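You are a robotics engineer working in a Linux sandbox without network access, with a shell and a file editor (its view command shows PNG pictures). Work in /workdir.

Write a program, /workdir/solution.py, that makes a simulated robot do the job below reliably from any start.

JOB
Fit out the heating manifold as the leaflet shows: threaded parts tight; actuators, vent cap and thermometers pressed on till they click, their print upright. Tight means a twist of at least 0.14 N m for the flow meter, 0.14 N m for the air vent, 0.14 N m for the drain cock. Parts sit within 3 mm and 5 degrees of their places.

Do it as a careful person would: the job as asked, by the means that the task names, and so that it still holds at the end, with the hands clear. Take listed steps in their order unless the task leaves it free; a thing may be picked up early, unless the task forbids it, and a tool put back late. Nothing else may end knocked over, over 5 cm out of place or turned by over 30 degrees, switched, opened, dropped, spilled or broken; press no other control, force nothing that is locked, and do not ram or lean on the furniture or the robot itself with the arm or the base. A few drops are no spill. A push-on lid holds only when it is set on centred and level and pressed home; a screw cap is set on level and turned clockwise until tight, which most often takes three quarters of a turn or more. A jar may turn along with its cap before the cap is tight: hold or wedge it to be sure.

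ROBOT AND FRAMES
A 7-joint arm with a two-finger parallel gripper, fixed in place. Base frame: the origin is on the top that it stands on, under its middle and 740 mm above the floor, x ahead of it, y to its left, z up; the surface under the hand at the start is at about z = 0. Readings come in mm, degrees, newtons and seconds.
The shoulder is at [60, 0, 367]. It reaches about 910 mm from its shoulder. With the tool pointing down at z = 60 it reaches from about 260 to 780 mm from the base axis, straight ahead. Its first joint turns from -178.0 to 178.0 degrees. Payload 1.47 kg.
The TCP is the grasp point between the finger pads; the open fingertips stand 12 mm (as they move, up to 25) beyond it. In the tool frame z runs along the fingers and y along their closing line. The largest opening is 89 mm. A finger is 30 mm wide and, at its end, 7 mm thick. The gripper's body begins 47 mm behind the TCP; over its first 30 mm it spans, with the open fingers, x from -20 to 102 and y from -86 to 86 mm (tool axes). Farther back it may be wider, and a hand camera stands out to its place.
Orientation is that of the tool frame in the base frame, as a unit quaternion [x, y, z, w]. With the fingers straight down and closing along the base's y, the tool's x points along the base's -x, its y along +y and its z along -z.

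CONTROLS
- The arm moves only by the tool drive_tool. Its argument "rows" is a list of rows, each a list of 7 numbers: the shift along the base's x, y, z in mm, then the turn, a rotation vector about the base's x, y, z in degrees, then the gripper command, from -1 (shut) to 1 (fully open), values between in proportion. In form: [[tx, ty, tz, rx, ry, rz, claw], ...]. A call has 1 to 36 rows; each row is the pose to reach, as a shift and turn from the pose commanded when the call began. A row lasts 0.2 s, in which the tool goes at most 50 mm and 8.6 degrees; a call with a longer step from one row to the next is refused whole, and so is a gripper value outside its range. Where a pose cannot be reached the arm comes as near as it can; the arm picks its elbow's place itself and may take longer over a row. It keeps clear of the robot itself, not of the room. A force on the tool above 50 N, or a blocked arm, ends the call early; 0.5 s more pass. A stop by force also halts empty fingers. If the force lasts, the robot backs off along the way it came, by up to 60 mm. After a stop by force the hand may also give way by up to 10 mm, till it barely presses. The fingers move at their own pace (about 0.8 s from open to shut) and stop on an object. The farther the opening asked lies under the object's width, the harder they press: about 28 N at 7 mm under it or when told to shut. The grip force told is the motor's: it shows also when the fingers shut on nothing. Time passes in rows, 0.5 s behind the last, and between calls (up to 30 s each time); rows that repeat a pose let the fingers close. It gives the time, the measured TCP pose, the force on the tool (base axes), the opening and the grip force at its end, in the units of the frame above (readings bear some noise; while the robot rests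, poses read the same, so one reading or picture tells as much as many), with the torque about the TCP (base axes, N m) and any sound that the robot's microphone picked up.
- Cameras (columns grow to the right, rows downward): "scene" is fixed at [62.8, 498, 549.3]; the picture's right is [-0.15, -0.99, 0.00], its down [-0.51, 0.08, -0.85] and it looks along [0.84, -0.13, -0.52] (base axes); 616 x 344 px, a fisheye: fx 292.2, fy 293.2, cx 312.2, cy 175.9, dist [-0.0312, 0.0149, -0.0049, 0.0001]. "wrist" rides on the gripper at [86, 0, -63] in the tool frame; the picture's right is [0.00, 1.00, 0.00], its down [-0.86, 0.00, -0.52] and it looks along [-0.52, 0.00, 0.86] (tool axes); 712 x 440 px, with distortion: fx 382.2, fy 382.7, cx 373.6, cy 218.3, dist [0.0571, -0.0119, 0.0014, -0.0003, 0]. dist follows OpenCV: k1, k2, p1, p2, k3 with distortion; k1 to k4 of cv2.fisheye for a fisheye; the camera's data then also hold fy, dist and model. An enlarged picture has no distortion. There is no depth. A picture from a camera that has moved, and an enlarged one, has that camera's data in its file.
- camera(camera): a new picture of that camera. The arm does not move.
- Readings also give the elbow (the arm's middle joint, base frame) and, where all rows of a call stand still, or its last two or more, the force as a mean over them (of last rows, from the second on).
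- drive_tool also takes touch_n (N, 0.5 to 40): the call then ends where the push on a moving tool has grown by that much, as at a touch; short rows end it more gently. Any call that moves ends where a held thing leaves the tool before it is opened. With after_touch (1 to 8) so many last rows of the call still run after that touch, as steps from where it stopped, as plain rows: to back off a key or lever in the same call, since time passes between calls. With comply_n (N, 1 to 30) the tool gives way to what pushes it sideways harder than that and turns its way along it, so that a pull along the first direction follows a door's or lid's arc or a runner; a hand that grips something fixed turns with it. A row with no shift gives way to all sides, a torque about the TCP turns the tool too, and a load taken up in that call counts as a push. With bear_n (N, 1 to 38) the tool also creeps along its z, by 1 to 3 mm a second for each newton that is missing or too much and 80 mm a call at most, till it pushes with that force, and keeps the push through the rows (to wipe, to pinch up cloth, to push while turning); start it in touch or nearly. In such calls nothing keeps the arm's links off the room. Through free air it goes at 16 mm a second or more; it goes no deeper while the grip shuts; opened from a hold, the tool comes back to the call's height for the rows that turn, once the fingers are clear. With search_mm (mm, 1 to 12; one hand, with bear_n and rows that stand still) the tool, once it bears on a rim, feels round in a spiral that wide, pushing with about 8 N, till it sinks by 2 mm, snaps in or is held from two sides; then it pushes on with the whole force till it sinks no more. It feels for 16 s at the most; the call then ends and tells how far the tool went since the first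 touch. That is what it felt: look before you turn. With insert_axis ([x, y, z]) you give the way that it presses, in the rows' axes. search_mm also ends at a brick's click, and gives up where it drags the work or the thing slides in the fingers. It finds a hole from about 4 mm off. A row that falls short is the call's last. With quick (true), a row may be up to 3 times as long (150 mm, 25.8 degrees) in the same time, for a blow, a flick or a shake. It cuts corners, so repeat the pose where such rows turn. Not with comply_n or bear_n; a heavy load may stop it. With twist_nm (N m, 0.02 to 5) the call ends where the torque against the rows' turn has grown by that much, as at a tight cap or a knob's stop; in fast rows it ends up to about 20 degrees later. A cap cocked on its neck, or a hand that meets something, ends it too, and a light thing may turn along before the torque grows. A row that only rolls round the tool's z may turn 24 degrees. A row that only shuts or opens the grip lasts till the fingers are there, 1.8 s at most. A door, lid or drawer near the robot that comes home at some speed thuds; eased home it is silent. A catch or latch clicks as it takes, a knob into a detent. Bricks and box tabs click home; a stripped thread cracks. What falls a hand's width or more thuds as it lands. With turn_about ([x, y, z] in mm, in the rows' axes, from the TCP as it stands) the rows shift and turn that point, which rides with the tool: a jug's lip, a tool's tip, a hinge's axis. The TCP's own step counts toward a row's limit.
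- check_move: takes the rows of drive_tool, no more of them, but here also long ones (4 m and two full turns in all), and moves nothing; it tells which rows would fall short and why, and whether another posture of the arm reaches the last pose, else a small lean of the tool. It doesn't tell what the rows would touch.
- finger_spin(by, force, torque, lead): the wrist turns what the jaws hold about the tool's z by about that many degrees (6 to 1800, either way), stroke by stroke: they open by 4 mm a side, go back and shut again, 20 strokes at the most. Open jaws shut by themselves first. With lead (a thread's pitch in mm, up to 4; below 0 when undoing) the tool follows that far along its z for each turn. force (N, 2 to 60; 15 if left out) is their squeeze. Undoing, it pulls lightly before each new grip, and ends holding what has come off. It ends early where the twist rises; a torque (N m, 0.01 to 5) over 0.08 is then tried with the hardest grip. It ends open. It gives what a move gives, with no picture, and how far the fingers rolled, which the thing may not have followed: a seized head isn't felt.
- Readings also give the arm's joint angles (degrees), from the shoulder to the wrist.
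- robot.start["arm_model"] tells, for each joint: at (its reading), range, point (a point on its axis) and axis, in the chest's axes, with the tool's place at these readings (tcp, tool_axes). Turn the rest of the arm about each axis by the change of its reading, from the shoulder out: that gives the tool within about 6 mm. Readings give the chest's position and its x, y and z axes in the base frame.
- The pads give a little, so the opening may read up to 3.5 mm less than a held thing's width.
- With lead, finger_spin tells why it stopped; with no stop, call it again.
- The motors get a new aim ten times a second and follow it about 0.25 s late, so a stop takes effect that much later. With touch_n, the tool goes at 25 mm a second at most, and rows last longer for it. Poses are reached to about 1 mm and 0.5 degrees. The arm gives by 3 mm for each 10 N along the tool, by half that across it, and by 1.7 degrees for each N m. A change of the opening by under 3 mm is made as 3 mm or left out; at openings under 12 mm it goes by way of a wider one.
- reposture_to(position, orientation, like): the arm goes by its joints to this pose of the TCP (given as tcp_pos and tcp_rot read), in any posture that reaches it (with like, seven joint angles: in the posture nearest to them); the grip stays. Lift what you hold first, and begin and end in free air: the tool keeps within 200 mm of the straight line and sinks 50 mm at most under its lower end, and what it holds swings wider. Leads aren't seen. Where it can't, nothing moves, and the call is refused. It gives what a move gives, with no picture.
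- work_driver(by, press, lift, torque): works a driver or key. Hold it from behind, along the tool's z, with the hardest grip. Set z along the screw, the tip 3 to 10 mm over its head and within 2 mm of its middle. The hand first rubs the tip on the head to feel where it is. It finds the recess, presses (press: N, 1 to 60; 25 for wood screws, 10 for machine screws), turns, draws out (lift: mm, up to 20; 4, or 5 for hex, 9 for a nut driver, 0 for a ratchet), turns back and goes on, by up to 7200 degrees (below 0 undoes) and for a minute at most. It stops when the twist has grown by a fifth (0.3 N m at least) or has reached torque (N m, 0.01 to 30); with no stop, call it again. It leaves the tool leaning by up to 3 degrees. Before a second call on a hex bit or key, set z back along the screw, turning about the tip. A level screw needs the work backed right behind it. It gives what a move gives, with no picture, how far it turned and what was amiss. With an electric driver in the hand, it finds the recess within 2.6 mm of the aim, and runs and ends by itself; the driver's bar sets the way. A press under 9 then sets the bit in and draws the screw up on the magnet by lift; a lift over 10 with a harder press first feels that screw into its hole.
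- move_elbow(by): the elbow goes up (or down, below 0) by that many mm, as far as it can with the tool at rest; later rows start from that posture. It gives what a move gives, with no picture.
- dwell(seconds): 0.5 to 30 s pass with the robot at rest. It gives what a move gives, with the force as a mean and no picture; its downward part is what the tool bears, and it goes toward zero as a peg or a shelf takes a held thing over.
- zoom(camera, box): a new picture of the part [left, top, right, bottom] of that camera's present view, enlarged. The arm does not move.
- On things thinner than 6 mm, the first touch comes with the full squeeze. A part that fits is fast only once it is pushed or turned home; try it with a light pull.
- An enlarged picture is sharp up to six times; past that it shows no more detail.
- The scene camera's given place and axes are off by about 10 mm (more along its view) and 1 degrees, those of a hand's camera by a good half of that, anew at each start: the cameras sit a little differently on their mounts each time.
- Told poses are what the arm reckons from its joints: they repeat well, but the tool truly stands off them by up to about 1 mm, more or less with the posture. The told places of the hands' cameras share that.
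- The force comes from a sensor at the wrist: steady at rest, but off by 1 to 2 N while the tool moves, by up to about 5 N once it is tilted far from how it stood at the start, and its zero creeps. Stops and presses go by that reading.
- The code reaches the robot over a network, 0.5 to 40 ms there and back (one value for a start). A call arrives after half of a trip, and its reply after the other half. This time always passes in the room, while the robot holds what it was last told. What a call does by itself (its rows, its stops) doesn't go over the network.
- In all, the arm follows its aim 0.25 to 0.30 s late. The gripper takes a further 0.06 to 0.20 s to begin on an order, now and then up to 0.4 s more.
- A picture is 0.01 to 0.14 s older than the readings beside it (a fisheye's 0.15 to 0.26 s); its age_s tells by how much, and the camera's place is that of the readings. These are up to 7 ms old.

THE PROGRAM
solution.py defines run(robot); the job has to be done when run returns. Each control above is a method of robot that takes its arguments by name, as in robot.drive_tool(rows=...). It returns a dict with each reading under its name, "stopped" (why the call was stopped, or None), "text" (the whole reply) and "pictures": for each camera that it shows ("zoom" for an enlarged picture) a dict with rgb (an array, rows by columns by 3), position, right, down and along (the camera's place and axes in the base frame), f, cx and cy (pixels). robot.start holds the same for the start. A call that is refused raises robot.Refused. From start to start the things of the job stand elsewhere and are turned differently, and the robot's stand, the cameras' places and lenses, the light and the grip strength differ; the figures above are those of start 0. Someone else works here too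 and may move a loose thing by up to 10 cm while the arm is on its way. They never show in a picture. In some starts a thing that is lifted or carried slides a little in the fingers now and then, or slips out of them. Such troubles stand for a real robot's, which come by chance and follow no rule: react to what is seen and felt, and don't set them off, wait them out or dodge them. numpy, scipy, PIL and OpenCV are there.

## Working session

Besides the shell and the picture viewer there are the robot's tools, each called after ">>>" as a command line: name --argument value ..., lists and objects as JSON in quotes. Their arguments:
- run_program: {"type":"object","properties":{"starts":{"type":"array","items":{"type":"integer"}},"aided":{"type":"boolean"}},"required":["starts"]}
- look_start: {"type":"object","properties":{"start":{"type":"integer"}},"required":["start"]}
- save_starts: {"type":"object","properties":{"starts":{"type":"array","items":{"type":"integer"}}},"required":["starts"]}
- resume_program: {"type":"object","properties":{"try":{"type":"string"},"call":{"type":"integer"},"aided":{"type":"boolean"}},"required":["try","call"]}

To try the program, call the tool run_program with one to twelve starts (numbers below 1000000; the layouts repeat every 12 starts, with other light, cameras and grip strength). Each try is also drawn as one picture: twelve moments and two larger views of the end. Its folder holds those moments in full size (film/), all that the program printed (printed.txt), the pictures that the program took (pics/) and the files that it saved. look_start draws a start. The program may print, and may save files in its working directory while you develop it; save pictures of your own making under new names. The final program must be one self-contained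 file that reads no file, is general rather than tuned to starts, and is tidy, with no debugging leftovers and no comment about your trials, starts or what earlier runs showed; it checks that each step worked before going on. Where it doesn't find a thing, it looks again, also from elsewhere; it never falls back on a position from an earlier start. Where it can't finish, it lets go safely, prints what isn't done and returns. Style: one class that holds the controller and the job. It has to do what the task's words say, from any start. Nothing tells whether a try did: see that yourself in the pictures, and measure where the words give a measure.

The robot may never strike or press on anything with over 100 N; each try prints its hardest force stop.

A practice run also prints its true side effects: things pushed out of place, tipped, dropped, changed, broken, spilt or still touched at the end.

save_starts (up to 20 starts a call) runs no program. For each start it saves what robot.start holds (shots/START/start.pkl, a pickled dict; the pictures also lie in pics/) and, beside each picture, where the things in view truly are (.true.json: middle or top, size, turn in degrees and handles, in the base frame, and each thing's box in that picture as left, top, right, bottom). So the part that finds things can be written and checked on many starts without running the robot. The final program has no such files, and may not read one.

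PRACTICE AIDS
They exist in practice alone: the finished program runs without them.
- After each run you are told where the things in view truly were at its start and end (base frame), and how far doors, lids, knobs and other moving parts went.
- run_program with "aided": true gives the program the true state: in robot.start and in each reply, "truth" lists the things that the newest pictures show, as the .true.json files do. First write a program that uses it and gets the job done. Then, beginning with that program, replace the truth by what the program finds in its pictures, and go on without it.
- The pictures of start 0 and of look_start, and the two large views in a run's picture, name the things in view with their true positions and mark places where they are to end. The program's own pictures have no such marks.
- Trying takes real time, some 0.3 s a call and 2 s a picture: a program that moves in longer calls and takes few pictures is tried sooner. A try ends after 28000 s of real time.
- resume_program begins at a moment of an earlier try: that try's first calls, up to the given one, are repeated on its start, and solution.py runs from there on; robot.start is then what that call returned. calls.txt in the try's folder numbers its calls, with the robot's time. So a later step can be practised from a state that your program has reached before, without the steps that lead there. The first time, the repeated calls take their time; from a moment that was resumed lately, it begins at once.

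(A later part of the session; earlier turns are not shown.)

```bash
cd /workdir && cat dev/c_job.py
```

```text
# ---------------------------------------------------------------- the job

# The leaflet's order: each part with its port.
STEPS = ([('flow meter', port) for port in (1, 2, 3)] + [('lock ring', port) for port in (1, 2, 3)]
         + [('drain cock', 5), ('air vent', 0), ('vent cap', 0)]
         + [('valve insert', port) for port in (6, 7, 8)] + [('actuator', port) for port in (6, 7, 8)]
         + [('blue thermometer', 9), ('red thermometer', 4)])

# Heights of the part's foot above its port: where it is clear of what stands there, where it begins to go in
# (under a light push it sinks at least that far below this rim) and where it is home.  The fingertips, opened
# by straddle, press on the part at the height top.
FITS = {
    'flow meter': Record(clear=0, rim=0, sinks=0, home=-9, top=61, straddle=0, finish='screw'),
    'drain cock': Record(clear=0, rim=0, sinks=0, home=-9, top=55, straddle=0, finish='screw'),
    'air vent': Record(clear=0, rim=0, sinks=0, home=-9, top=63, straddle=0, finish='screw'),
    'lock ring': Record(clear=52, rim=20, sinks=-8, home=8, top=14, straddle=19, finish='press'),
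    'valve insert': Record(clear=0, rim=0, sinks=0, home=-15, top=25, straddle=8, finish='press'),
    'vent cap': Record(clear=54, rim=54, sinks=3, home=46, top=14, straddle=0, finish='click'),
    'actuator': Record(clear=14, rim=0, sinks=4, home=-10, top=53, straddle=0, finish='click'),
    'blue thermometer': Record(clear=0, rim=0, sinks=4, home=-16, top=29, straddle=0, finish='dial'),
    'red thermometer': Record(clear=0, rim=0, sinks=4, home=-16, top=29, straddle=0, finish='dial'),
}
THREAD_LEAD = 1.5
TIGHT = 0.14


class Trouble(Exception):
    """A step did not work out."""


class Hopeless(Trouble):
    """Trying a step again would not help."""


class ManifoldFitter:
    """The arm's controller and the job."""

    def __init__(self, robot):
        self.robot = robot
        self.state = robot.start
        self.opening = FULL_OPENING
        self.held = None
        self.random = np.random.default_rng(0)
        self.room = ROBOT_STAND
        self.keep_out = [box([0, 0, 140], [2000, 2000, 150])]
        self.holders, self.loose, self.fitted, self.misses, self.barred = [], [], [], [], []
        self.steps = [Record(kind=kind, port=port, part=None, sure=False, problem='not begun') for kind, port in STEPS]
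        self.clicks, self.given_up = 0, set()
        self.manifold = self.table_colour = None
        picture = self.lens = robot.start['pictures']['wrist']
        self.camera_rot = self.rot.T @ camera_axes(picture)
        self.mount = np.r_[(picture['position'] - self.pos) @ self.rot, turn_between(np.eye(3), self.camera_rot), 0]

    # ------------------------------------------------------------ readings

    def call(self, control, **arguments):
        reply = getattr(self.robot, control)(**arguments)
        if 'tcp_pos' in reply:
            self.state = reply
        self.clicks += any(word in str(reply.get('heard')) for word in ('snap', 'click'))
        return reply

    @property
    def pos(self):
        return np.array(self.state['tcp_pos'], float)

    @property
    def rot(self):
        return Rotation.from_quat(self.state['tcp_rot']).as_matrix()

    @property
    def joints(self):
        return np.array(self.state['joint angles'], float)

    @property
    def force(self):
        return np.array(self.state['wrist_force'], float)

    @property
    def claw(self):
        return float(np.clip(2 * self.opening / FULL_OPENING - 1, -1, 1))

    # ------------------------------------------------------------ moving

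    def obstacles(self, but=None):
        parts = [part for part in self.loose + self.fitted if part is not but]
        return np.array(self.room + self.keep_out + [solid for part in parts for solid in part_solids(part)])

    def hand(self):
        spheres = hand_spheres(round(self.state['opening']))
        return spheres if self.held is None else np.vstack([spheres, held_spheres(self.held)])

    def set_fingers(self, opening):
        self.opening = opening
        return self.nudge()

    def nudge(self, shift=0 * Z, swing=0 * Z, step=40, arc=8, settle=0, **options):
        """Shifts and turns the tool evenly, then stands still for settle rows."""
        count = int(np.clip(np.ceil(max(np.linalg.norm(shift) / step, np.linalg.norm(swing) / arc)), 1, 36 - settle))
        rows = [[*(np.r_[shift, swing] * min(k / count, 1)).tolist(), self.claw] for k in range(1, count + settle + 1)]
        return self.call('drive_tool', rows=rows, **options)

    def drive(self, pos, rot=None, pivot=None, **options):
        """Moves the tool so that it, or a pivot that rides with it, goes in a straight line."""
        rot = self.rot if rot is None else rot
        if pivot is not None:
            options['turn_about'] = (pivot - self.pos).tolist()
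            pos = pos + (rot @ self.rot.T - np.eye(3)) @ (pivot - self.pos)
        return self.nudge(pos - self.pos, turn_between(self.rot, rot), **options)

    def orbit(self, pivot, degrees, sink=0, **options):
        """Turns the tool anticlockwise about an upright axis."""
        return self.nudge(-Z * sink, Z * degrees, turn_about=(pivot - self.pos).tolist(), **options)

    def push(self, force, floor):
        """Presses down in small steps, yielding sideways, up to a force, a height or a click; gives the height."""
        rest, given, clicks = self.force, np.zeros(3), self.clicks
        for _ in range(60):
            load = self.force - rest
            if load[2] > force - 1.5 or self.pos[2] < floor or self.clicks > clicks:
                break
            shift = np.r_[0.1 * load[:2], -np.clip(0.3 * (min(force, 24) - load[2]), 0.7, 2)]
            given += shift
            if self.nudge(shift)['stopped']:
                return self.pos[2]
        height = self.pos[2]
        self.nudge(-given * [1, 1, 0] + 0.36 * Z * (self.force - rest)[2])
        return height

    def can_drive(self, poses):
        """Whether the arm would follow tool poses from where it stands; if not, its posture is avoided from now on."""
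        rows = [[*(pos - self.pos).tolist(), *turn_between(self.rot, rot).tolist(), self.claw] for pos, rot in poses]
        short = 'would fall short' in self.call('check_move', rows=rows)
        self.barred += [self.joints] * short
        return not short

    def arm_gaps(self, q, solids, hand):
        """How much room the arm has in each posture; next to one that has failed, it has none."""
        return np.min([arm_clearance(solids, q, hand)] + [3 * np.abs(q - barred).max(1) - 20 for barred in self.barred], 0)

    def gaps(self, q, solids, hand):
        tool = carry_spheres(hand, *link_frames(q)[3])
        return np.minimum(clearance(solids, tool, hand[:, 3]), self.arm_gaps(q, solids, hand))

    def route(self, goal, margin):
        """Postures to pass on the way to goal, with straight joint moves between them, or None."""
        start, solids, hand = self.joints, np.vstack([self.obstacles(), TABLE_TOP]), self.hand()
        ends = self.gaps(np.array([start, goal]), solids, hand)

        def free(a, b):
            q = np.linspace(a, b, 3 + int(np.abs(b - a).max() / 3))
            eased = [gap - 2 + 0.6 * np.abs(q - end).max(1) for gap, end in zip(ends, (start, goal))]
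            return (self.gaps(q, solids, hand) > np.minimum(margin, np.minimum(*eased))).all()

        def lifted(q, by, back=0):
            rot, pos = link_frames(q)[3]
            higher = follow(q, pos + Z * by - rot[:, 2] * back, rot)
            return q if higher is None else higher

        ways = [[]]
        for by in (60, 130, 220):
            a, b = lifted(start, by), lifted(goal, by)
            ways += [[lifted((start + goal) / 2, by)], [a], [b], [a, b]]
        for way in ways:
            if all(free(a, b) for a, b in zip([start] + way, way + [goal])):
                return way + [goal]
        trees = [[[end]] + [[end, q] for q in (lifted(end, 60), lifted(end, 0, 50), lifted(end, 40, 90)) if free(end, q)]
                 for end in (start, goal)]
        for attempt in range(500):
            near, far = trees[attempt % 2], trees[1 - attempt % 2]
            aim = start + (goal - start) * self.random.random() + self.random.normal(0, 12 + attempt / 12, 7)
            branch = min(near, key=lambda way: np.linalg.norm(way[-1] - aim))
            aim = np.clip(aim, JOINT_LOW, JOINT_HIGH)
            aim = branch[-1] + (aim - branch[-1]) * min(1, 45 / np.abs(aim - branch[-1]).max())
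            if not free(branch[-1], aim):
                continue
            near.append(branch + [aim])
            other = min(far, key=lambda way: np.linalg.norm(way[-1] - aim))
            if free(aim, other[-1]):
                way = near[-1] + other[::-1]
                way = way[::-1] if attempt % 2 else way
                short, at = [], 0
                while at < len(way) - 1:
                    at = next(k for k in range(len(way) - 1, at, -1) if k == at + 1 or free(way[at], way[k]))
                    short.append(way[at])
                return short
        return None

    def swing_to(self, goal, halvings=5):
        """Moves by the joints in legs so short that the arm takes the straight way; tells whether it got there."""
        start = self.joints
        path = link_frames(np.linspace(start, goal, 9))[3][1]
        if (np.linalg.norm(path - np.linspace(path[0], path[-1], 9), axis=1).max() < 90
                and path[:, 2].min() > path[[0, -1], 2].min() - 25):
            rot, pos = link_frames(goal)[3]
            try:
                reply = self.call('reposture_to', position=pos.tolist(), like=goal.tolist(),
                                  orientation=Rotation.from_matrix(rot).as_quat().tolist())
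                if reply['stopped']:
                    raise Trouble('a move was stopped: ' + reply['stopped'])
                return True
            except self.robot.Refused:
                if np.abs(goal - start).max() < 15 or not halvings:
                    self.barred.append(goal)
                    return False
        return bool(halvings) and self.swing_to((start + goal) / 2, halvings - 1) and self.swing_to(goal, halvings - 1)

    def travel(self, goal):
        """Goes to a posture without touching anything; tells whether it got there."""
        for _ in range(3):
            way = next(filter(None, (self.route(goal, margin) for margin in (22, 18, 14, 9, 9, 9))), None)
            if way is None:
                break
            if all(self.swing_to(q) for q in way):
                return True
        self.barred.append(goal)
        return False

    def best_postures(self, pos, rot, solids, hand, margin=10, loaded_at=None):
        """Clear postures for a tool pose with their costs, the handiest first; a load should not have far to go."""
        q = postures(pos, rot)
        if not len(q):
            return []
        cost = awkwardness(q) + np.abs(0.12 * (q - self.joints) if loaded_at is None else 0.3 * (q - loaded_at)).sum(1)
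        order = np.argsort(cost)[:60:2]
        gap = self.arm_gaps(q[order], solids, hand)
        cost = cost[order] + 1.5 * np.maximum(0, 30 - gap)
        return [(cost[k], q[order[k]]) for k in np.argsort(cost) if gap[k] > margin]

    def reach(self, pos, rot, ways, solids, hand, loaded_at):
        """Cost and postures for a tool pose and its shifts by each of ways, or None."""
        solids = np.vstack([solids, TABLE_TOP])
        ranked = self.best_postures(pos, rot, solids, hand, 6, loaded_at)
        for cost, q in ranked[:3] + ranked[3::4]:
            others = [follow(q, pos + way, rot) for way in ways]
            if all(other is not None for other in others):
                if self.arm_gaps(np.array([q] + others), solids, hand).min() > 6:
                    return cost, [q] + others
        return None

    # ------------------------------------------------------------ looking

    def snap(self, zoom_on=None, span=0):
        """A view from the wrist camera; with zoom_on, an enlarged one of span mm round that point."""
        if zoom_on is None:
            picture = self.call('camera', camera='wrist')['pictures']['wrist']
        else:
            plain = self.lens
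            local = (zoom_on - self.pos - self.rot @ self.mount[:3]) @ self.rot @ turn(self.mount[3:6])
            size = np.array(plain['rgb'].shape[1::-1])
            half = np.minimum(size / size[1] * max(plain['f'] * span / 2 / local[2], 38), size / 2 - 1)
            centre = np.clip(local[:2] / local[2] * plain['f'] + (plain['cx'], plain['cy']), half, size - half - 1)
            picture = self.call('zoom', camera='wrist', box=np.r_[centre - half, centre + half].astype(int).tolist())['pictures']['zoom']
        view = aim(make_view(picture, self.pos, camera_axes(picture) @ self.camera_rot.T, self.state['opening']), self.mount)
        return view if self.table_colour is None else develop(view, self.table_colour, self.holders)

    def in_sight(self, target, eye):
        ray = target + unit(eye - target) * np.arange(24, np.linalg.norm(eye - target), 8)[:, None]
        return clearance(self.obstacles_fixed(), ray[None], np.array([7.0]))[0] > 0

    def look_at(self, target, distance, slants=(0, 18, 35), bearings=range(0, 360, 30)):
        """Takes the camera to where it sees a point, from that far and that much off the vertical."""
        solids, hand = self.obstacles(), self.hand()
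        sight = turn(self.mount[3:6]) @ unit([0, -0.12, 1])
        upright = np.degrees(np.arctan2(-sight[0], sight[2]))
        options = []
        for rank, slant in enumerate(slants):
            for yaw in bearings:
                rot = tool_down(yaw, upright - slant)
                pos = target - rot @ (self.mount[:3] + sight * distance)
                if (self.in_sight(target, pos + rot @ self.mount[:3])
                        and sweep_gap(np.vstack([solids, TABLE_TOP]), hand, rot, pos, 0 * Z, 25) > 18):
                    options += [(cost + 25 * rank, q) for cost, q in self.best_postures(pos, rot, solids, hand, 15)[:1]]
        for _, q in sorted(options, key=lambda option: option[0])[:4]:
            if self.travel(q):
                return self.snap()
        return None

    def open_ground(self, view, level=0):
        """Mask of the pixels in which a view shows the bench's top with nothing fixed above a level before it."""
        top = carried(self.manifold, np.array([[x, y, 0] for x in (-375, 410) for y in (-600, 600)]))[0]
        hulls = [hull for hull in map(corners, self.obstacles_fixed()) if hull[:, 2].max() > level]
        return view.clear & cover(view, [top]) & ~cover(view, hulls)

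    def obstacles_fixed(self):
        return self.room + [solid for part in self.fitted for solid in part_solids(part)]

    def note_parts(self, view):
        """Brings the list of loose parts up to date with a view; gives the mask of the ground that it shows."""
        ground = self.open_ground(view)
        fits = view.fits * ground
        for part in list(self.loose):
            now = sighting(view, fits, part.kind, part.foot, part.axis)
            if now.shown > 0.6 and now.match < -0.2:
                self.loose = [other for other in self.loose if other is not part]
        for part in find_parts(view, fits, [kind for kind in KINDS if self.to_fit(kind)]):
            part.trust = part.shown ** 2 * (part.outline + part.match) / np.linalg.norm(view.place - part.foot) ** 0.5
            same = [other for other in self.loose if overlap(part, other)]
            if all(part.trust > 0.8 * other.trust for other in same):
                self.loose = [other for other in self.loose if not overlap(part, other)] + [part]
        return ground

    def to_fit(self, kind):
        """How many parts of a kind are still to be fitted."""
        return sum(step[0] == kind for step in STEPS) - sum(part.kind == kind for part in self.fitted)

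    def misses_at(self, part):
        """How often a grasp has failed where a part seems to be."""
        return sum(kind == part.kind and np.linalg.norm(place - middle(part)) < 12 for kind, place in self.misses)

    def known(self, kind):
        return [part for part in self.loose if part.kind == kind and self.misses_at(part) < 3]

    def missing(self):
        return [kind for kind in KINDS if len(self.known(kind)) < self.to_fit(kind)]

    def unexplained(self, view):
        """What a view shows on the table and on the low things on it, but for the loose parts that are known."""
        parts = [corners(solid) for part in self.loose for solid in part_solids(part)]
        return masked(view, self.open_ground(view, 17) & ~cover(view, parts))

    def examine(self, kind, point):
        """Looks at a spot from three sides and notes the part that lies there in whatever way; tells whether there is one."""
        views = [self.look_at(point, 190, (25, 15, 35, 5), side + np.array([0, 30, -30]))
                 or self.look_at(point, 290, (25, 40, 10, 55), side + np.array([0, 25, -25, 50, -50])) for side in (0, 120, 240)]
        views = [self.unexplained(view) for view in views if view is not None]
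        part = find_stray(views, kind, point) if views else None
        if part is None or part.worth < 0.42:
            return False
        rest = min(KINDS[kind].rests, key=lambda tilt: abs(tilt - part.tilt))
        part.examined, part.trust = True, 1
        part.stray = abs(rest - part.tilt) > 6 or underside(kind, part.foot, part.axis) > 2.5
        if not part.stray:
            (part.foot,), (part.axis,) = resting(kind, rest, np.array([[*middle(part)[:2], bearing(part.axis)]]))
            part.tilt, part.trust = rest, 0.1
        self.loose.append(part)
        return True

    def look_for_strays(self, kind, views):
        """Examines the spots at which the views show something most like a missing part."""
        leads, tried = [], []
        for view in map(self.unexplained, views):
            for point in unproject(view, marks(view, view.fits, kind)[:6], 20):
                part = find_stray([view], kind, point)
                leads += [(part.worth, point)] * int(part.worth > 0.2)
        for _, point in sorted(leads, key=lambda lead: -lead[0]):
            if kind in self.missing() and len(tried) < 5 and all(np.linalg.norm(point - other) > 30 for other in tried):
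                tried.append(point)
                self.examine(kind, point)

    def search(self, kinds, near=None, views=()):
        """Looks over the bench, then again from closer and other sides, until no part of these kinds is missing."""
        def lacking():
            return [kind for kind in self.missing() if kind in kinds]

        def left_out_by(view):
            shown = cv2.erode(self.note_parts(view).astype(np.float32), np.ones((5, 5)))
            shown[:25] = shown[-25:] = shown[:, :25] = shown[:, -25:] = 0
            return unseen[(sample(shown, project(view, unseen)[None])[0] < 0.5)
                          | (np.linalg.norm(unseen - view.place, axis=1) > 1.4 * distance)] if len(unseen) else unseen

        cells = carried(self.manifold, np.mgrid[-350:390:20, -580:581:20, 12:13].reshape(3, -1).T)[0]
        cells = cells[clearance(self.room, cells[:, None], np.array([6.0])) > 0]
        centre = self.manifold * [1, 1, 0] if near is None else near
        for distance, slants in ((440, (0, 18, 35, -18)), (300, (22, -15, 40, 0))):
            unseen, views = cells, list(views)
            for view in views:
                unseen = left_out_by(view)
            for _ in range(16):
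                if not lacking() or len(unseen) < 3:
                    break
                crowd = np.exp(-(np.linalg.norm(unseen[:, None] - unseen, axis=2) / (0.3 * distance)) ** 2).sum(1)
                target = unseen[(crowd * np.exp(-np.linalg.norm(unseen - centre, axis=1) / 250)).argmax()]
                view = self.look_at(target, distance, slants)
                unseen = unseen[np.linalg.norm(unseen - target, axis=1) > 50]
                if view is not None:
                    unseen = left_out_by(view)
                    views.append(view)
            if lacking():
                views += filter(None, [self.look_at(place, 250, (0, 10)) for place in self.hiding_places()])
            for kind in lacking():
                self.look_for_strays(kind, views)
            views = ()

    def hiding_places(self):
        """The holders, and the two halves of the channel between the bars."""
        return [holder[:3] for holder in self.holders] + list(carried(self.manifold, np.array([[0, 85, 15], [0, -85, 15]]))[0])

    def survey(self):
        """Finds the manifold, calibrates the camera on its ports, and finds what else is on the bench."""
        self.drive(self.pos * [1, 1, 0] + Z * 400)
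        views, place = [], None
        for radius, pitch in ((370, 28), (430, 10)):
            for direction in (45, 15, -15, -45, -75, 75, -110, -140):
                pos, rot = SHOULDER * [1, 1, 0] + heading(direction) * radius + Z * 400, tool_down(direction - 90, pitch)
                if place is None and any(self.travel(q) for _, q in self.best_postures(pos, rot, self.obstacles(), self.hand())[:3]):
                    views.append(self.snap())
                    self.table_colour = np.median(np.vstack([brownish(view.rgb) for view in views]), 0)
                    place = find_manifold(develop(views[-1], self.table_colour))
        if place is None:
            raise Trouble('the manifold was not found')
        self.room = self.room + bench_solids(place)
        centre = place * [1, 1, 0] + Z * 70
        for side in (90, -90, 0, 180):
            views.append(self.look_at(centre, 400, (25, 15, 35), place[2] + side + np.array([0, 25, -25])))
        views = [view for view in views if view is not None]
        self.table_colour = np.median(np.vstack([brownish(view.rgb) for view in views]), 0)
        views = [develop(view, self.table_colour) for view in views]
        self.mount, self.manifold, _ = calibrate(views, self.mount, place)
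        leaflet = find_leaflet(views, self.manifold)
        if leaflet is None:
            raise Trouble('the leaflet was not found')
        self.room = ROBOT_STAND + bench_solids(self.manifold) + manifold_solids(self.manifold) + leaflet_solids(leaflet)
        self.keep_out = [box([0, 0, 30], [2000, 2000, 35])]
        for side in range(0, 360, 60):
            views.append(self.look_at(self.port(2) if side % 120 else self.port(1), 220, (24, 12), place[2] + side + np.array([0, 20, -20])))
        views = [view for view in views if view is not None]
        self.mount, self.manifold, agreeing = calibrate(views, self.mount, self.manifold)
        if agreeing < 20:
            raise Trouble('the camera could not be calibrated on the manifold')
        self.room = ROBOT_STAND + bench_solids(self.manifold) + manifold_solids(self.manifold) + leaflet_solids(leaflet)
        bare = [masked(view, self.open_ground(view)) for view in views]
        self.holders = [holder_solid(holder, self.manifold) for holder in find_holders(bare, self.manifold)]
        self.room += self.holders
        self.search(KINDS, views=views)
        self.keep_out = []

    def port(self, number):
        return carried(self.manifold, PORTS[number][0][None])[0, 0]
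```

```bash
cd /workdir && sed -n 1,300p dev/d_job.py
```

```text
    def locate(self, part, view):
        """The present sighting of a loose part in a close view, or None."""
        if part.stray:
            now = sighting(view, view.fits * self.open_ground(view, 17), part.kind, part.foot, part.axis)
            if now.shown < 0.4 or now.match > -0.2:
                return part
        self.forget(part)
        fits = view.fits * self.note_parts(view)
        again = settle(view, fits, part.kind, part.tilt, np.r_[middle(part)[:2], bearing(part.axis)], 3)
        again.trust = part.trust
        rivals = [other for other in self.loose if overlap(other, again)]
        if again.outline + 0.25 * np.clip(again.match, 0, 0.6) > 0.42 and all(other.outline < again.outline - 0.08 for other in rivals):
            self.loose = [other for other in self.loose if not overlap(other, again)] + [again]
        return next((other for other in self.loose if other.kind == part.kind and overlap(other, part)), None)

    def forget(self, part):
        self.loose = [other for other in self.loose if other is not part]
        self.fitted = [other for other in self.fitted if other is not part]

    # ------------------------------------------------------------ planning

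    def pick_options(self, part, candidates):
        """The grasps with room for the hand on its way in and for the part on its way out, the best first."""
        solids, options = self.obstacles(but=part), []
        for grasp in candidates:
            width = grasp.hold.width
            gaps = {extra: sweep_gap(solids, hand_spheres(width + extra), grasp.rot, grasp.pos, grasp.back) for extra in (12, 6)}
            extra = 12 if gaps[12] > 3 else 6
            if gaps[extra] < 0.8:
                continue
            loaded = np.vstack([hand_spheres(width), held_spheres(grasp.hold)])
            for aside in [0 * Z] + [heading(way) * far for far in (8, 16) for way in range(0, 360, 45)]:
                out_gap, up = max(((sweep_gap(solids, loaded, grasp.rot, grasp.pos + aside + 2 * Z, way, 6), way)
                                   for way in (Z * HOVER, grasp.back)), key=lambda item: item[0])
                if out_gap > (2 if aside.any() else -1.5 * part.stray):
                    grasp.opening, grasp.out, grasp.ways = width + extra, [aside + 2 * Z, up], [grasp.back, aside + up]
                    grasp.cost += 5 * max(0, 8 - gaps[12]) + 3 * (6 - out_gap) + np.linalg.norm(aside)
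                    options.append(grasp)
                    break
        return sorted(options, key=lambda grasp: grasp.cost)

    def place_options(self, hold, target, but):
        """Ways to bring a held part down to one of a target's poses and let go of it, the best first."""
        solids, closed, opened = self.obstacles(but), hand_spheres(hold.width), hand_spheres(hold.width + 10)
        options = []
        for frame, foot in target.poses:
            rot = frame @ hold.rot
            drop = max(0, 1 - lowest(closed, rot, foot + frame @ hold.pos))
            pos = foot + frame @ hold.pos + Z * drop
            if rot[2, 2] < -0.1 and drop < (0.5 if hold.lean is not None else 12) and off_table(hold.width + 10, rot, pos):
                ways, others = [Z * target.rise, -rot[:, 2] * 50], beside(solids, foot)
                gap = min(sweep_gap(others, closed, rot, pos, ways[0]), sweep_gap(others, opened, rot, pos, ways[1]))
                if gap > 2.5:
                    options.append(Record(frame=frame, foot=foot, rot=rot, pos=pos, ways=ways, cost=5 * (max(0, 10 - gap) + drop)))
        return sorted(options, key=lambda option: option.cost)

    def best_reachable(self, options, opening, but=None, most=10, loaded_at=None):
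        """The option that is cheapest with the arm's posture counted in, or None."""
        solids, found = self.obstacles(but), []
        for option in options:
            reached = len(found) < most and self.reach(option.pos, option.rot, option.ways, solids, hand_spheres(opening), loaded_at)
            if reached:
                option.total, option.postures = option.cost + reached[0], reached[1]
                found.append(option)
        return min(found, key=lambda option: option.total, default=None)

    def plan_place(self, hold, target, loaded_at, but=None):
        return self.best_reachable(self.place_options(hold, target, but), hold.width + 10, but, 24, loaded_at)

    def plan_pick(self, part, options, target=None):
        """The best of a part's grasps, or None; with a target, the best one that also lets it be put there."""
        families, plans = {}, []
        for grasp in options:
            families.setdefault(id(grasp) if grasp.hold.lean is None else (grasp.hold.lean, grasp.hold.flip), []).append(grasp)
        for key, alike in families.items():
            grasp = self.best_reachable(alike, alike[0].opening, part)
            place = grasp and (self.plan_place(grasp.hold, target, grasp.postures[2], part) if target else Record(total=0))
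            if place:
                grasp.total += place.total + 60 * self.misses_at(part)
                plans.append(grasp)
                if key == (0, 0) and grasp.cost < 15:
                    break
        return min(plans, key=lambda grasp: grasp.total, default=None)

    def port_target(self, step):
        fit = FITS[step.kind]
        foot = self.port(step.port) + Z * fit.home
        return Record(poses=[(frame, foot) for frame, _ in part_frames(Z)], rise=fit.clear + 14 - fit.home)

    def table_targets(self, kind, near, but=None, tilts=None):
        """Ways to rest a part on free spots of the table from which it is easy to take, the most useful first."""
        cells = carried(self.manifold, np.mgrid[-280:300:30, -500:501:30, 25:26].reshape(3, -1).T)[0]
        room = clearance(self.obstacles(but), cells[:, None], np.zeros(1), 130)
        reach = np.linalg.norm((cells - SHOULDER)[:, :2], axis=1)
        cost = 0.15 * np.linalg.norm(cells - near, axis=1) + 0.5 * np.abs(reach - 450) - 2 * room
        spots = []
        for cell in cells[np.argsort(cost)][room[np.argsort(cost)] > 50]:
            if len(spots) < 3 and all(np.linalg.norm(cell - spot) > 100 for spot in spots):
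                spots.append(cell)
        for tilt in tilts or (KINDS[kind].rests[:1] if FITS[kind].finish == 'screw' else (0, 90)):
            for spot in spots:
                ways = bearing(SHOULDER - spot) + np.array([0, 40, -40, 80, -80] if tilt else [0])
                rests = zip(*resting(kind, tilt, np.array([[*spot[:2], way] for way in ways])))
                yield Record(poses=[(frame, foot) for foot, axis in rests for frame, _ in part_frames(axis)], rise=45, tilt=tilt)

    # ------------------------------------------------------------ taking and placing

    def holding(self):
        return self.held is not None and abs(self.state['opening'] - self.held.width) < min(4, 0.6 * self.held.width)

    def within_drive(self, grasp, part):
        """Whether the arm can drive into a grasp and out of it from its present posture."""
        way, poses = [self.joints], [(grasp.pos + shift, grasp.rot) for shift in (0.8 * grasp.back, 0 * Z, grasp.ways[1])]
        for pose in poses:
            way.append(follow(way[-1], *pose))
            if way[-1] is None:
                return False
        solids = np.vstack([self.obstacles(part), TABLE_TOP])
        return arm_clearance(solids, np.array(way[1:]), hand_spheres(grasp.opening)).min() > 3 and self.can_drive(poses)

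    def take(self, part, plan):
        """Picks up a loose part, after a last look at it from just before the grasp."""
        self.set_fingers(plan.opening)
        eye = plan.pos + plan.back + plan.rot @ self.mount[:3]
        view = None if self.in_sight(middle(part), eye) else self.look_at(middle(part), 190, (0, 12, 25))
        if not self.travel(plan.postures[1]):
            raise Trouble(f'there is no free way to the {part.kind}')
        seen = self.locate(part, view or self.snap())
        self.misses.append((part.kind, middle(part)))
        if seen is None:
            raise Trouble(f'the {part.kind} is not where it was')
        seen.examined = False
        if plan.hold.lean is None:
            candidates = pinches(seen, self.obstacles(but=seen), plan.setting)
        else:
            candidates = (grasp for grasp in grasps(seen, [plan.hold.lean]) if grasp.hold.flip == plan.hold.flip)
        options = self.pick_options(seen, (grasp for grasp in candidates if np.linalg.norm(grasp.pos - plan.pos) < 18
                                           and np.linalg.norm(turn_between(grasp.rot, plan.rot)) < 25))
        options.sort(key=lambda grasp: grasp.cost + np.linalg.norm(turn_between(grasp.rot, plan.rot)))
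        grasp = next((grasp for grasp in options if self.within_drive(grasp, seen)), None)
        if grasp is None:
            raise Trouble(f'the {part.kind} needs another grasp')
        self.opening = grasp.opening
        self.drive(grasp.pos + 0.8 * grasp.back, grasp.rot)
        self.drive(grasp.pos, grasp.rot, step=5, touch_n=5)
        short = (self.pos - grasp.pos) @ grasp.rot * [1, 0, 1]
        if np.linalg.norm(short) < 4:
            self.set_fingers(0)
            self.held = grasp.hold
            self.held.pos, self.held.tilt = self.held.pos + self.held.rot @ short, seen.tilt
            if plan.hold.lean is None and self.state['opening'] > 2:
                self.held.width = round(self.state['opening'])
        if not self.holding():
            self.let_go(grasp.opening, grasp.back)
            raise Trouble(f'the fingers did not get round the {part.kind}')
        self.misses.pop()
        self.forget(seen)
        for leg in grasp.out:
            self.nudge(leg, step=15)
        self.expect_hold()

    def expect_hold(self):
        if not self.holding():
            raise Trouble(f'the {self.held.kind} slipped out of the fingers')

    def let_go(self, opening, way):
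        self.held = None
        self.set_fingers(opening)
        self.nudge(way, step=15)

    def bring_over(self, target):
        """Carries the held part to above a target; gives the way of placing it, or None."""
        for _ in range(5):
            place = self.plan_place(self.held, target, self.joints)
            if place is None:
                break
            arrived = self.travel(place.postures[1])
            self.expect_hold()
            if arrived and self.can_drive([(place.pos + shift, place.rot) for shift in (-4 * Z, place.ways[1])]):
                self.drive(place.pos + place.ways[0], place.rot)
                return place
        return None

    def put_down(self, targets):
        """Sets the held part down on the table: at one of the targets, or else tilted as it was found."""
        for target in chain(targets, self.table_targets(self.held.kind, self.pos * [1, 1, 0], tilts=[self.held.tilt])):
            place = self.bring_over(target)
            if place is not None:
                self.drive(place.pos - 6 * Z, place.rot, step=3, touch_n=2.5)
                self.loose.append(loose_part(self.held.kind, place.foot, place.frame[:, 2], target.tilt))
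                return self.let_go(self.held.width + 10, place.ways[1])
        raise Trouble(f'there is no room to put the {self.held.kind} down')

    def move_aside(self, part):
        """Moves a loose part to where it is easier to take; tells whether there was a way."""
        for tilts in (None, [part.tilt]):
            options = self.pick_options(part, pinches(part, self.obstacles(but=part)) if tilts else grasps(part, ALL_LEANS))
            for target in self.table_targets(part.kind, part.foot, part, tilts) if options else ():
                plan = self.plan_pick(part, options, target)
                if plan is not None:
                    self.take(part, plan)
                    self.put_down([] if tilts else [target, *self.table_targets(part.kind, part.foot)])
                    return True
        return False

    def drag(self, part):
        """Sets the fingertips on a part that cannot be gripped and draws it into the open; tells whether there was a way."""
        part = self.locate(part, self.look_at(middle(part), 190, (0, 12, 25)) or self.snap())
        if part is None:
            return True
        solids, hand, options = self.obstacles(but=part), hand_spheres(0), []
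        points = part.foot + skin(part.kind) @ part_frames(part.axis)[0][0].T
        top = points[points[:, 2] > points[:, 2].max() - 0.5].mean(0)
        ways = [heading(way) * far for far in (16, 32, 60, 90) for way in self.manifold[2] + np.arange(0, 360, 30)]
        ways = [way for way in ways if sweep_gap(solids, np.c_[points[::9], 0 * points[::9, 0]], np.eye(3), 0.1 * way + Z, 0.9 * way) > 0]
        for yaw in self.manifold[2] + np.arange(0, 360, 30):
            for shift in np.mgrid[-10:11:5, -4:5:4, 0:1].reshape(3, -1).T:
                rot = tool_down(yaw)
                pos = top + rot @ shift + Z * fingertip(0)
                gap = sweep_gap(solids, hand, rot, pos, Z * HOVER, 4)
                for way in ways if gap > 1 else ():
                    room = clearance(solids, (top * [1, 1, 0] + way + 38 * Z)[None, None], np.zeros(1), 45)[0]
                    cost = 0.05 * np.linalg.norm(way) + 0.2 * np.linalg.norm(shift) - room - 3 * gap
                    options.append(Record(pos=pos, rot=rot, ways=[Z * HOVER, way], cost=4 * cost))
        options = [option for option in sorted(options, key=lambda option: option.cost)[:300]
                   if sweep_gap(solids, hand, option.rot, option.pos, option.ways[1]) > 1]
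        plan = self.best_reachable(options[:60], 0, part)
        if plan is not None:
            self.set_fingers(0)
            if not self.travel(plan.postures[1]):
                raise Trouble(f'there is no free way to the {part.kind}')
            self.drive(plan.pos + Z * 40, plan.rot)
            self.drive(plan.pos - Z * 3, plan.rot, step=4, touch_n=3)
            self.nudge(-1.2 * Z)
            self.nudge(plan.ways[1], step=3, touch_n=15)
            self.nudge(Z * HOVER, step=15)
            self.forget(part)
            self.search([part.kind], top * [1, 1, 0])
        return plan is not None

    def check_doubtful(self, kind):
        """Examines the parts of a kind that may be propped up on something, or that the fingers have missed twice."""
        for part in self.known(kind):
            points = part.foot + skin(kind) @ frame_along(part.axis).T
            touches = clearance(self.obstacles(but=part), points[None], np.zeros(len(points)))[0] < 3
            if not part.examined and (touches or part.stray or self.misses_at(part) > 1):
                self.forget(part)
                if not self.examine(kind, part.foot + part.axis * KINDS[kind].mark[1]) and not part.stray:
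                    part.examined = True
                    self.loose.append(part)

    def fetch(self, step):
        """Picks up a part for a step in a grasp that it can be fitted with."""
        for _ in range(6):
            self.check_doubtful(step.kind)
            if not self.known(step.kind):
                self.search([step.kind], self.pos * [1, 1, 0])
                self.check_doubtful(step.kind)
            if not self.known(step.kind):
                self.misses = []
            if not self.known(step.kind):
                raise Hopeless(f'no {step.kind} was found')
            parts, target = self.known(step.kind), self.port_target(step)
            plans = [(part, self.plan_pick(part, self.pick_options(part, grasps(part, LEANS)), target)) for part in parts]
            plans = [(part, plan) for part, plan in plans if plan is not None]
            if plans:
                return self.take(*min(plans, key=lambda item: item[1].total))
            near = [other for other in self.loose if 0 < min(np.linalg.norm(other.foot - part.foot) for part in parts) < 110]
            if not any(self.move_aside(part) for part in parts + near) and not any(self.drag(part) for part in parts):
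                break
        raise Hopeless(f'the hand cannot get at the {step.kind}')

    def ease(self, part):
        """The cost of the best grasp of a loose part."""
        plan = self.plan_pick(part, self.pick_options(part, grasps(part, ALL_LEANS)))
        return np.inf if plan is None else plan.cost

    def boxed_in(self, part):
        """Whether the hand could hardly get at a loose part any more once those before it are fitted."""
        last = max((k for k, step in enumerate(self.steps) if step.kind == part.kind), default=0)
        if np.linalg.norm(part.foot[:2] - self.manifold[:2]) > 300:
            return False
        now = self.ease(part)
        self.keep_out = [solid for step in self.steps[:last] for solid in part_solids(
            Record(kind=step.kind, foot=self.port(step.port) + Z * FITS[step.kind].home, axis=Z))]
        later = self.ease(part)
        self.keep_out = []
        return later >= max(45, now + 15)

    def make_room(self):
        """Moves aside the parts that the work would box in."""
        tried = []
        for _ in STEPS:
            part = next((part for part in self.loose if all(np.linalg.norm(part.foot - foot) > 10 for foot in tried)
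                         and self.boxed_in(part)), None)
            if part is None:
                break
            if not self.move_aside(part) and not self.drag(part):
                tried.append(part.foot)
```

```bash
cd /workdir && sed -n 301,600p dev/d_job.py
```

```text
    # ------------------------------------------------------------ fitting

    def captive(self):
        """Whether the held part is stopped on both sides when it is moved along the fingers' closing line."""
        start, side, stops = self.pos, unit(self.rot[:, 1] * [1, 1, 0]), []
        for way in (side, -side):
            if self.drive(start + 4.5 * way, step=1, touch_n=4)['stopped']:
                stops.append(self.pos)
        self.drive(np.mean(stops, 0) if len(stops) == 2 else start)
        return len(stops) == 2 and self.holding()

    def set_in(self, step):
        """Starts the held part in its port and lets go of it; as it may have slid, the port is felt for to either side."""
        fit = FITS[step.kind]
        place = self.bring_over(self.port_target(step))
        if place is None:
            raise Trouble(f'the {step.kind} cannot be fitted in this grasp')
        rim, across = place.pos[2] + fit.rim - fit.home, unit(np.cross(place.rot[:, 1], Z))
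        offsets, depths = [0, 2.5, -2.5, 5, -5, 7.5, -7.5], {}
        for offset in offsets:
            pos = place.pos + offset * across
            if offset or depths:
                self.drive(pos + place.ways[0], place.rot, step=3, touch_n=8)
            self.drive(pos - 6 * Z, place.rot, step=3, touch_n=3)
            if self.holding():
                self.push(7 if fit.finish == 'screw' else 14, rim - 6)
            depth, step.sure = rim - self.pos[2], self.holding() and self.captive()
            if not self.holding() or step.sure and (depth > fit.sinks or offset in depths):
                break
            if self.drive(pos + place.ways[0], place.rot, step=3, touch_n=5)['stopped']:
                break
            if step.sure:
                depths[offset] = depth
            if depths and offset == offsets[-1]:
                offsets.append(max(depths, key=depths.get))
        else:
            raise Trouble(f'the {step.kind} did not go in')
        depth = 3.5 if fit.finish == 'screw' else np.clip(depth, 0, fit.rim - fit.home)
        self.stands_in(step, self.port(step.port) + Z * (fit.rim - depth))
        self.let_go(self.held.width + 10, place.ways[1])

    def stands_in(self, step, foot):
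        step.part = Record(kind=step.kind, foot=foot, axis=Z)
        self.fitted.append(step.part)

    def stances(self, foot, holds, opening, sweeps):
        """Poses of the hand at a fitted part, each with the clockwise turn that it has room for, the best first."""
        solids, hand = beside(self.obstacles(), foot), hand_spheres(opening)

        @lru_cache(maxsize=None)
        def stop(rank, yaw):
            pos, rot = foot + turn(Z * yaw) @ holds[rank].pos, turn(Z * yaw) @ holds[rank].rot
            return pos, rot, sweep_gap(solids, hand, rot, pos, Z * 45)

        for rank, sweep in sorted(product(range(len(holds)), sweeps), key=lambda pair: pair[0] + 240 / (pair[1] or 1)):
            hold, found = holds[rank], []
            for yaw in range(0, 360, 15):
                stops = [stop(rank, (yaw - by) % 360) for by in range(0, sweep + 1, 15)]
                poses, gap = [(pos, rot) for pos, rot, _ in stops], min(gap for _, _, gap in stops)
                pos, rot = poses[0]
                for cost, q in self.best_postures(pos, rot, solids, hand)[:3] if gap > 2 else ():
                    way = [follow(q, *pose) if hold.lean else q + 15 * k * np.eye(7)[6] for k, pose in enumerate(poses)]
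                    way.append(follow(q, pos + Z * 45, rot))
                    if (all(posture is not None for posture in way) and (hold.lean or not sweep or way[-2][6] < 145)
                            and self.arm_gaps(np.array(way), solids, hand).min() > 8):
                        found.append(Record(cost=cost + 5 * max(0, 10 - gap), above=way[-1], pos=pos, rot=rot, sweep=sweep,
                                            hold=hold, poses=poses))
            yield from sorted(found, key=lambda stance: stance.cost)[:3]

    def stand_over(self, foot, holds, opening, sweeps=(0,), sink=0):
        """Takes the hand to above a fitted part and gives the stance that it can take there."""
        self.set_fingers(opening)
        for stance in self.stances(foot, holds, opening, sweeps):
            if (self.arm_gaps(stance.above[None], self.obstacles(), self.hand())[0] > 0 and self.travel(stance.above)
                    and self.can_drive([(pos - Z * sink, rot) for pos, rot in stance.poses])):
                return stance
        raise Trouble('there is no room for the hand')

    def grip_fitted(self, step, pos, rot):
        """Closes the fingers from above round the part that stands in a port."""
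        self.drive(pos, rot, step=5, touch_n=5)
        if abs(self.pos[2] - pos[2]) > 4:
            raise Trouble(f'the {step.kind} does not stand straight')
        self.set_fingers(0)
        if abs(self.state['opening'] - GRIPS[step.kind].width) > 4:
            raise Trouble(f'the fingers did not get round the {step.kind} in its port')

    def touch_top(self, step, leans=UPRIGHT_FIRST):
        """Sets the fingertips on a fitted part; gives the height that the tool has when the part is home."""
        fit, foot = FITS[step.kind], step.part.foot
        sink = foot[2] - self.port(step.port)[2] - fit.home + 8
        stance = self.stand_over(foot, [touch_of(fit.top, fit.straddle, *lean) for lean in leans], fit.straddle, sink=sink)
        home = stance.pos[2] - foot[2] + self.port(step.port)[2] + fit.home
        self.drive(stance.pos * [1, 1, 0] + Z * (home - 6), stance.rot, step=4, touch_n=3)
        short = self.pos[2] - home
        if short < -4:
            self.forget(step.part)
            step.part = None
            raise Trouble(f'the {step.kind} is not in its port')
        foot[2] = self.port(step.port)[2] + fit.home + max(short, 0)
        if short > fit.rim - fit.home + 2:
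            raise Trouble(f'the {step.kind} stands too high')
        return home

    def shortfall(self, step):
        """By how much a fitted part stands above its place, as the fingertips feel it."""
        short = -self.touch_top(step) + self.pos[2]
        self.nudge(Z * 40)
        return short

    def press_home(self, step):
        """Presses a part down with the fingertips until it clicks or, where it has no click, sits."""
        finish = FITS[step.kind].finish
        home = self.touch_top(step, SLANTED_FIRST if finish == 'dial' else UPRIGHT_FIRST)
        short = self.push(15 if step.kind == 'lock ring' and self.pos[2] < home + 1.2 else 45, home - 4) - home
        seated = short < 1.5 and (self.clicks > step.clicks or finish == 'press')
        self.nudge(Z * 50)
        step.part.foot[2] = self.port(step.port)[2] + FITS[step.kind].home + max(short, 0)
        if not seated:
            raise Trouble(f'the {step.kind} did not go home')

    def twist_felt(self, pivot):
        """The twist that the part between the fingers bears when it is turned on gently, up to a little more than tight."""
        def twist():
            return self.state['torque'][2] + np.cross(self.pos - pivot, self.force)[2] / 1000

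        rest = twist()
        self.set_fingers(0)
        for _ in range(14):
            self.orbit(pivot, -1)
            felt = twist() - rest
            if felt > 1.4 * TIGHT:
                break
        self.orbit(pivot, 0.5)
        return felt

    def stroke(self, foot, degrees, opening, sink=0, **options):
        """Grips a fitted part, turns it and lets go of it with no side load left; tells whether the turn was stopped."""
        rest = self.force
        self.set_fingers(0)
        stopped = self.orbit(foot, degrees, sink, **options)['stopped']
        load = (self.force - rest) * [1, 1, 0]
        if np.linalg.norm(load) > 4:
            self.nudge(0.15 * load)
        self.set_fingers(opening)
        return stopped

    def screw_home(self, step):
        """Turns a threaded part until it is tight, and checks its twist and its height."""
        foot, home = step.part.foot, self.port(step.port)[2] + FITS[step.kind].home
        opening, tight = GRIPS[step.kind].width + 12, False
        stance = self.stand_over(foot, [hold_of(step.kind, *lean) for lean in UPRIGHT_FIRST], opening + 3, SWEEPS, 4)
        self.grip_fitted(step, stance.pos, stance.rot)
        for _ in range(1620 // stance.sweep):
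            sink = min(THREAD_LEAD * stance.sweep / 360, foot[2] - home)
            stopped = self.stroke(foot, -stance.sweep, opening, sink, arc=4, twist_nm=1.2 * TIGHT)
            foot[2] -= sink
            stance.pos[2] -= sink
            self.drive(stance.pos, stance.rot, foot)
            if stopped:
                tight = self.twist_felt(foot) > 1.15 * TIGHT
                self.set_fingers(opening)
                if tight:
                    break
                self.drive(stance.pos, stance.rot, foot)
        self.nudge(Z * 50, step=15)
        if not tight:
            raise Trouble(f'the {step.kind} is not tight')
        if self.shortfall(step) > 2:
            raise Trouble(f'the {step.kind} is jammed in its thread')

    def print_error(self, step):
        """By how much a fitted dial has to be turned anticlockwise for its print to stand upright."""
        centre = step.part.foot + Z * length(step.kind)
        for slant in (None, 45, 25, 55):
            if slant is None or self.look_at(centre, 160, (slant,)) is not None:
                up, clarity = read_dial(self.snap(centre, 55), centre)
                if clarity > 0.35:
                    return (self.manifold[2] - up + 180) % 360 - 180
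        raise Trouble(f'the print of the {step.kind} cannot be read')

    def set_print(self, step):
        """Turns a fitted dial, stroke by stroke, until its print stands upright."""
        foot, opening = step.part.foot, GRIPS[step.kind].width + 10
        for _ in range(4):
            error = self.print_error(step)
            if abs(error) < 2:
                return
            stance = self.stand_over(foot, [hold_of(step.kind, *lean) for lean in UPRIGHT_FIRST], opening,
                                     [by for by in SWEEPS if by < abs(error) + 30])
            strokes = int(np.ceil(abs(error) / stance.sweep))
            start = turn(-Z * max(error, 0) / strokes)
            pos, rot = foot + start @ (stance.pos - foot), start @ stance.rot
            for _ in range(strokes):
                self.drive(pos * [1, 1, 0] + Z * self.pos[2], rot, foot)
                self.grip_fitted(step, pos, rot)
                self.stroke(foot, error / strokes, opening)
            self.nudge(Z * 45, step=15)
        raise Trouble(f'the print of the {step.kind} does not stand upright')

    def fit(self, step):
        """Does what is left to do of a step."""
        if self.held is not None:
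            raise Trouble(f'the hand is not rid of the {self.held.kind}')
        if step.part is None:
            self.fetch(step)
            step.clicks = self.clicks
            self.set_in(step)
        if not step.sure:
            self.shortfall(step)
        step.sure = False
        finish = FITS[step.kind].finish
        if finish == 'screw':
            return self.screw_home(step)
        if finish == 'dial':
            self.set_print(step)
        self.press_home(step)
        if finish == 'dial':
            self.set_print(step)

    # ------------------------------------------------------------ the whole job

    def recover(self):
        """Gets the hand free and empty after something went wrong, and looks for what has gone astray."""
        self.call('dwell', seconds=1)
        near = self.pos * [1, 1, 0]
        if not self.holding():
            self.held = None
            if self.opening == 0 and self.state['opening'] > 4:
                self.set_fingers(self.state['opening'] + 10)
        if self.gaps(self.joints[None], np.vstack([self.obstacles(), TABLE_TOP]), self.hand())[0] < 15:
            self.nudge(45 * (Z if self.held else -self.rot[:, 2]), step=5, touch_n=20)
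        if self.held is not None:
            self.put_down([] if self.held.lean is None else self.table_targets(self.held.kind, near))
        self.search(set(KINDS) - self.given_up, near)
        self.given_up |= set(self.missing())

    def persist(self, action, attempts):
        """Tries an action, recovering after each failure; gives what went wrong last, or None."""
        problem = None
        for _ in range(attempts):
            try:
                if problem is not None:
                    self.recover()
                action()
                return None
            except (Trouble, self.robot.Refused) as trouble:
                problem = str(trouble)
                print('trouble:', trouble)
                if isinstance(trouble, Hopeless):
                    break
        try:
            self.recover()
        except (Trouble, self.robot.Refused) as trouble:
            print('trouble:', trouble)
        return problem

    def withdraw(self):
        """Takes the empty hand up, clear of the work."""
        if self.held is not None:
            self.nudge(-Z * min(self.pos[2], 170), step=5, touch_n=3)
            self.let_go(self.state['opening'] + 12, -self.rot[:, 2] * 50)
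        self.nudge(Z * 80, touch_n=10)

    def assemble(self):
        for k, step in enumerate(self.steps):
            if any(other.problem and other.port == step.port for other in self.steps[:k]):
                step.problem = 'the part under it is not fitted'
            elif step.problem:
                step.problem = self.persist(lambda: self.fit(step), 8)
        self.withdraw()

    def report(self):
        for step in self.steps:
            if step.problem:
                print(f'not done: {step.kind} at port {step.port}: {step.problem}')
        print(f'{sum(not step.problem for step in self.steps)} of {len(self.steps)} parts fitted and checked')

    def work(self):
        try:
            self.survey()
            self.persist(self.make_room, 5)
            self.assemble()
        except (Trouble, self.robot.Refused) as trouble:
            print('giving up, since', trouble)
        self.report()
```

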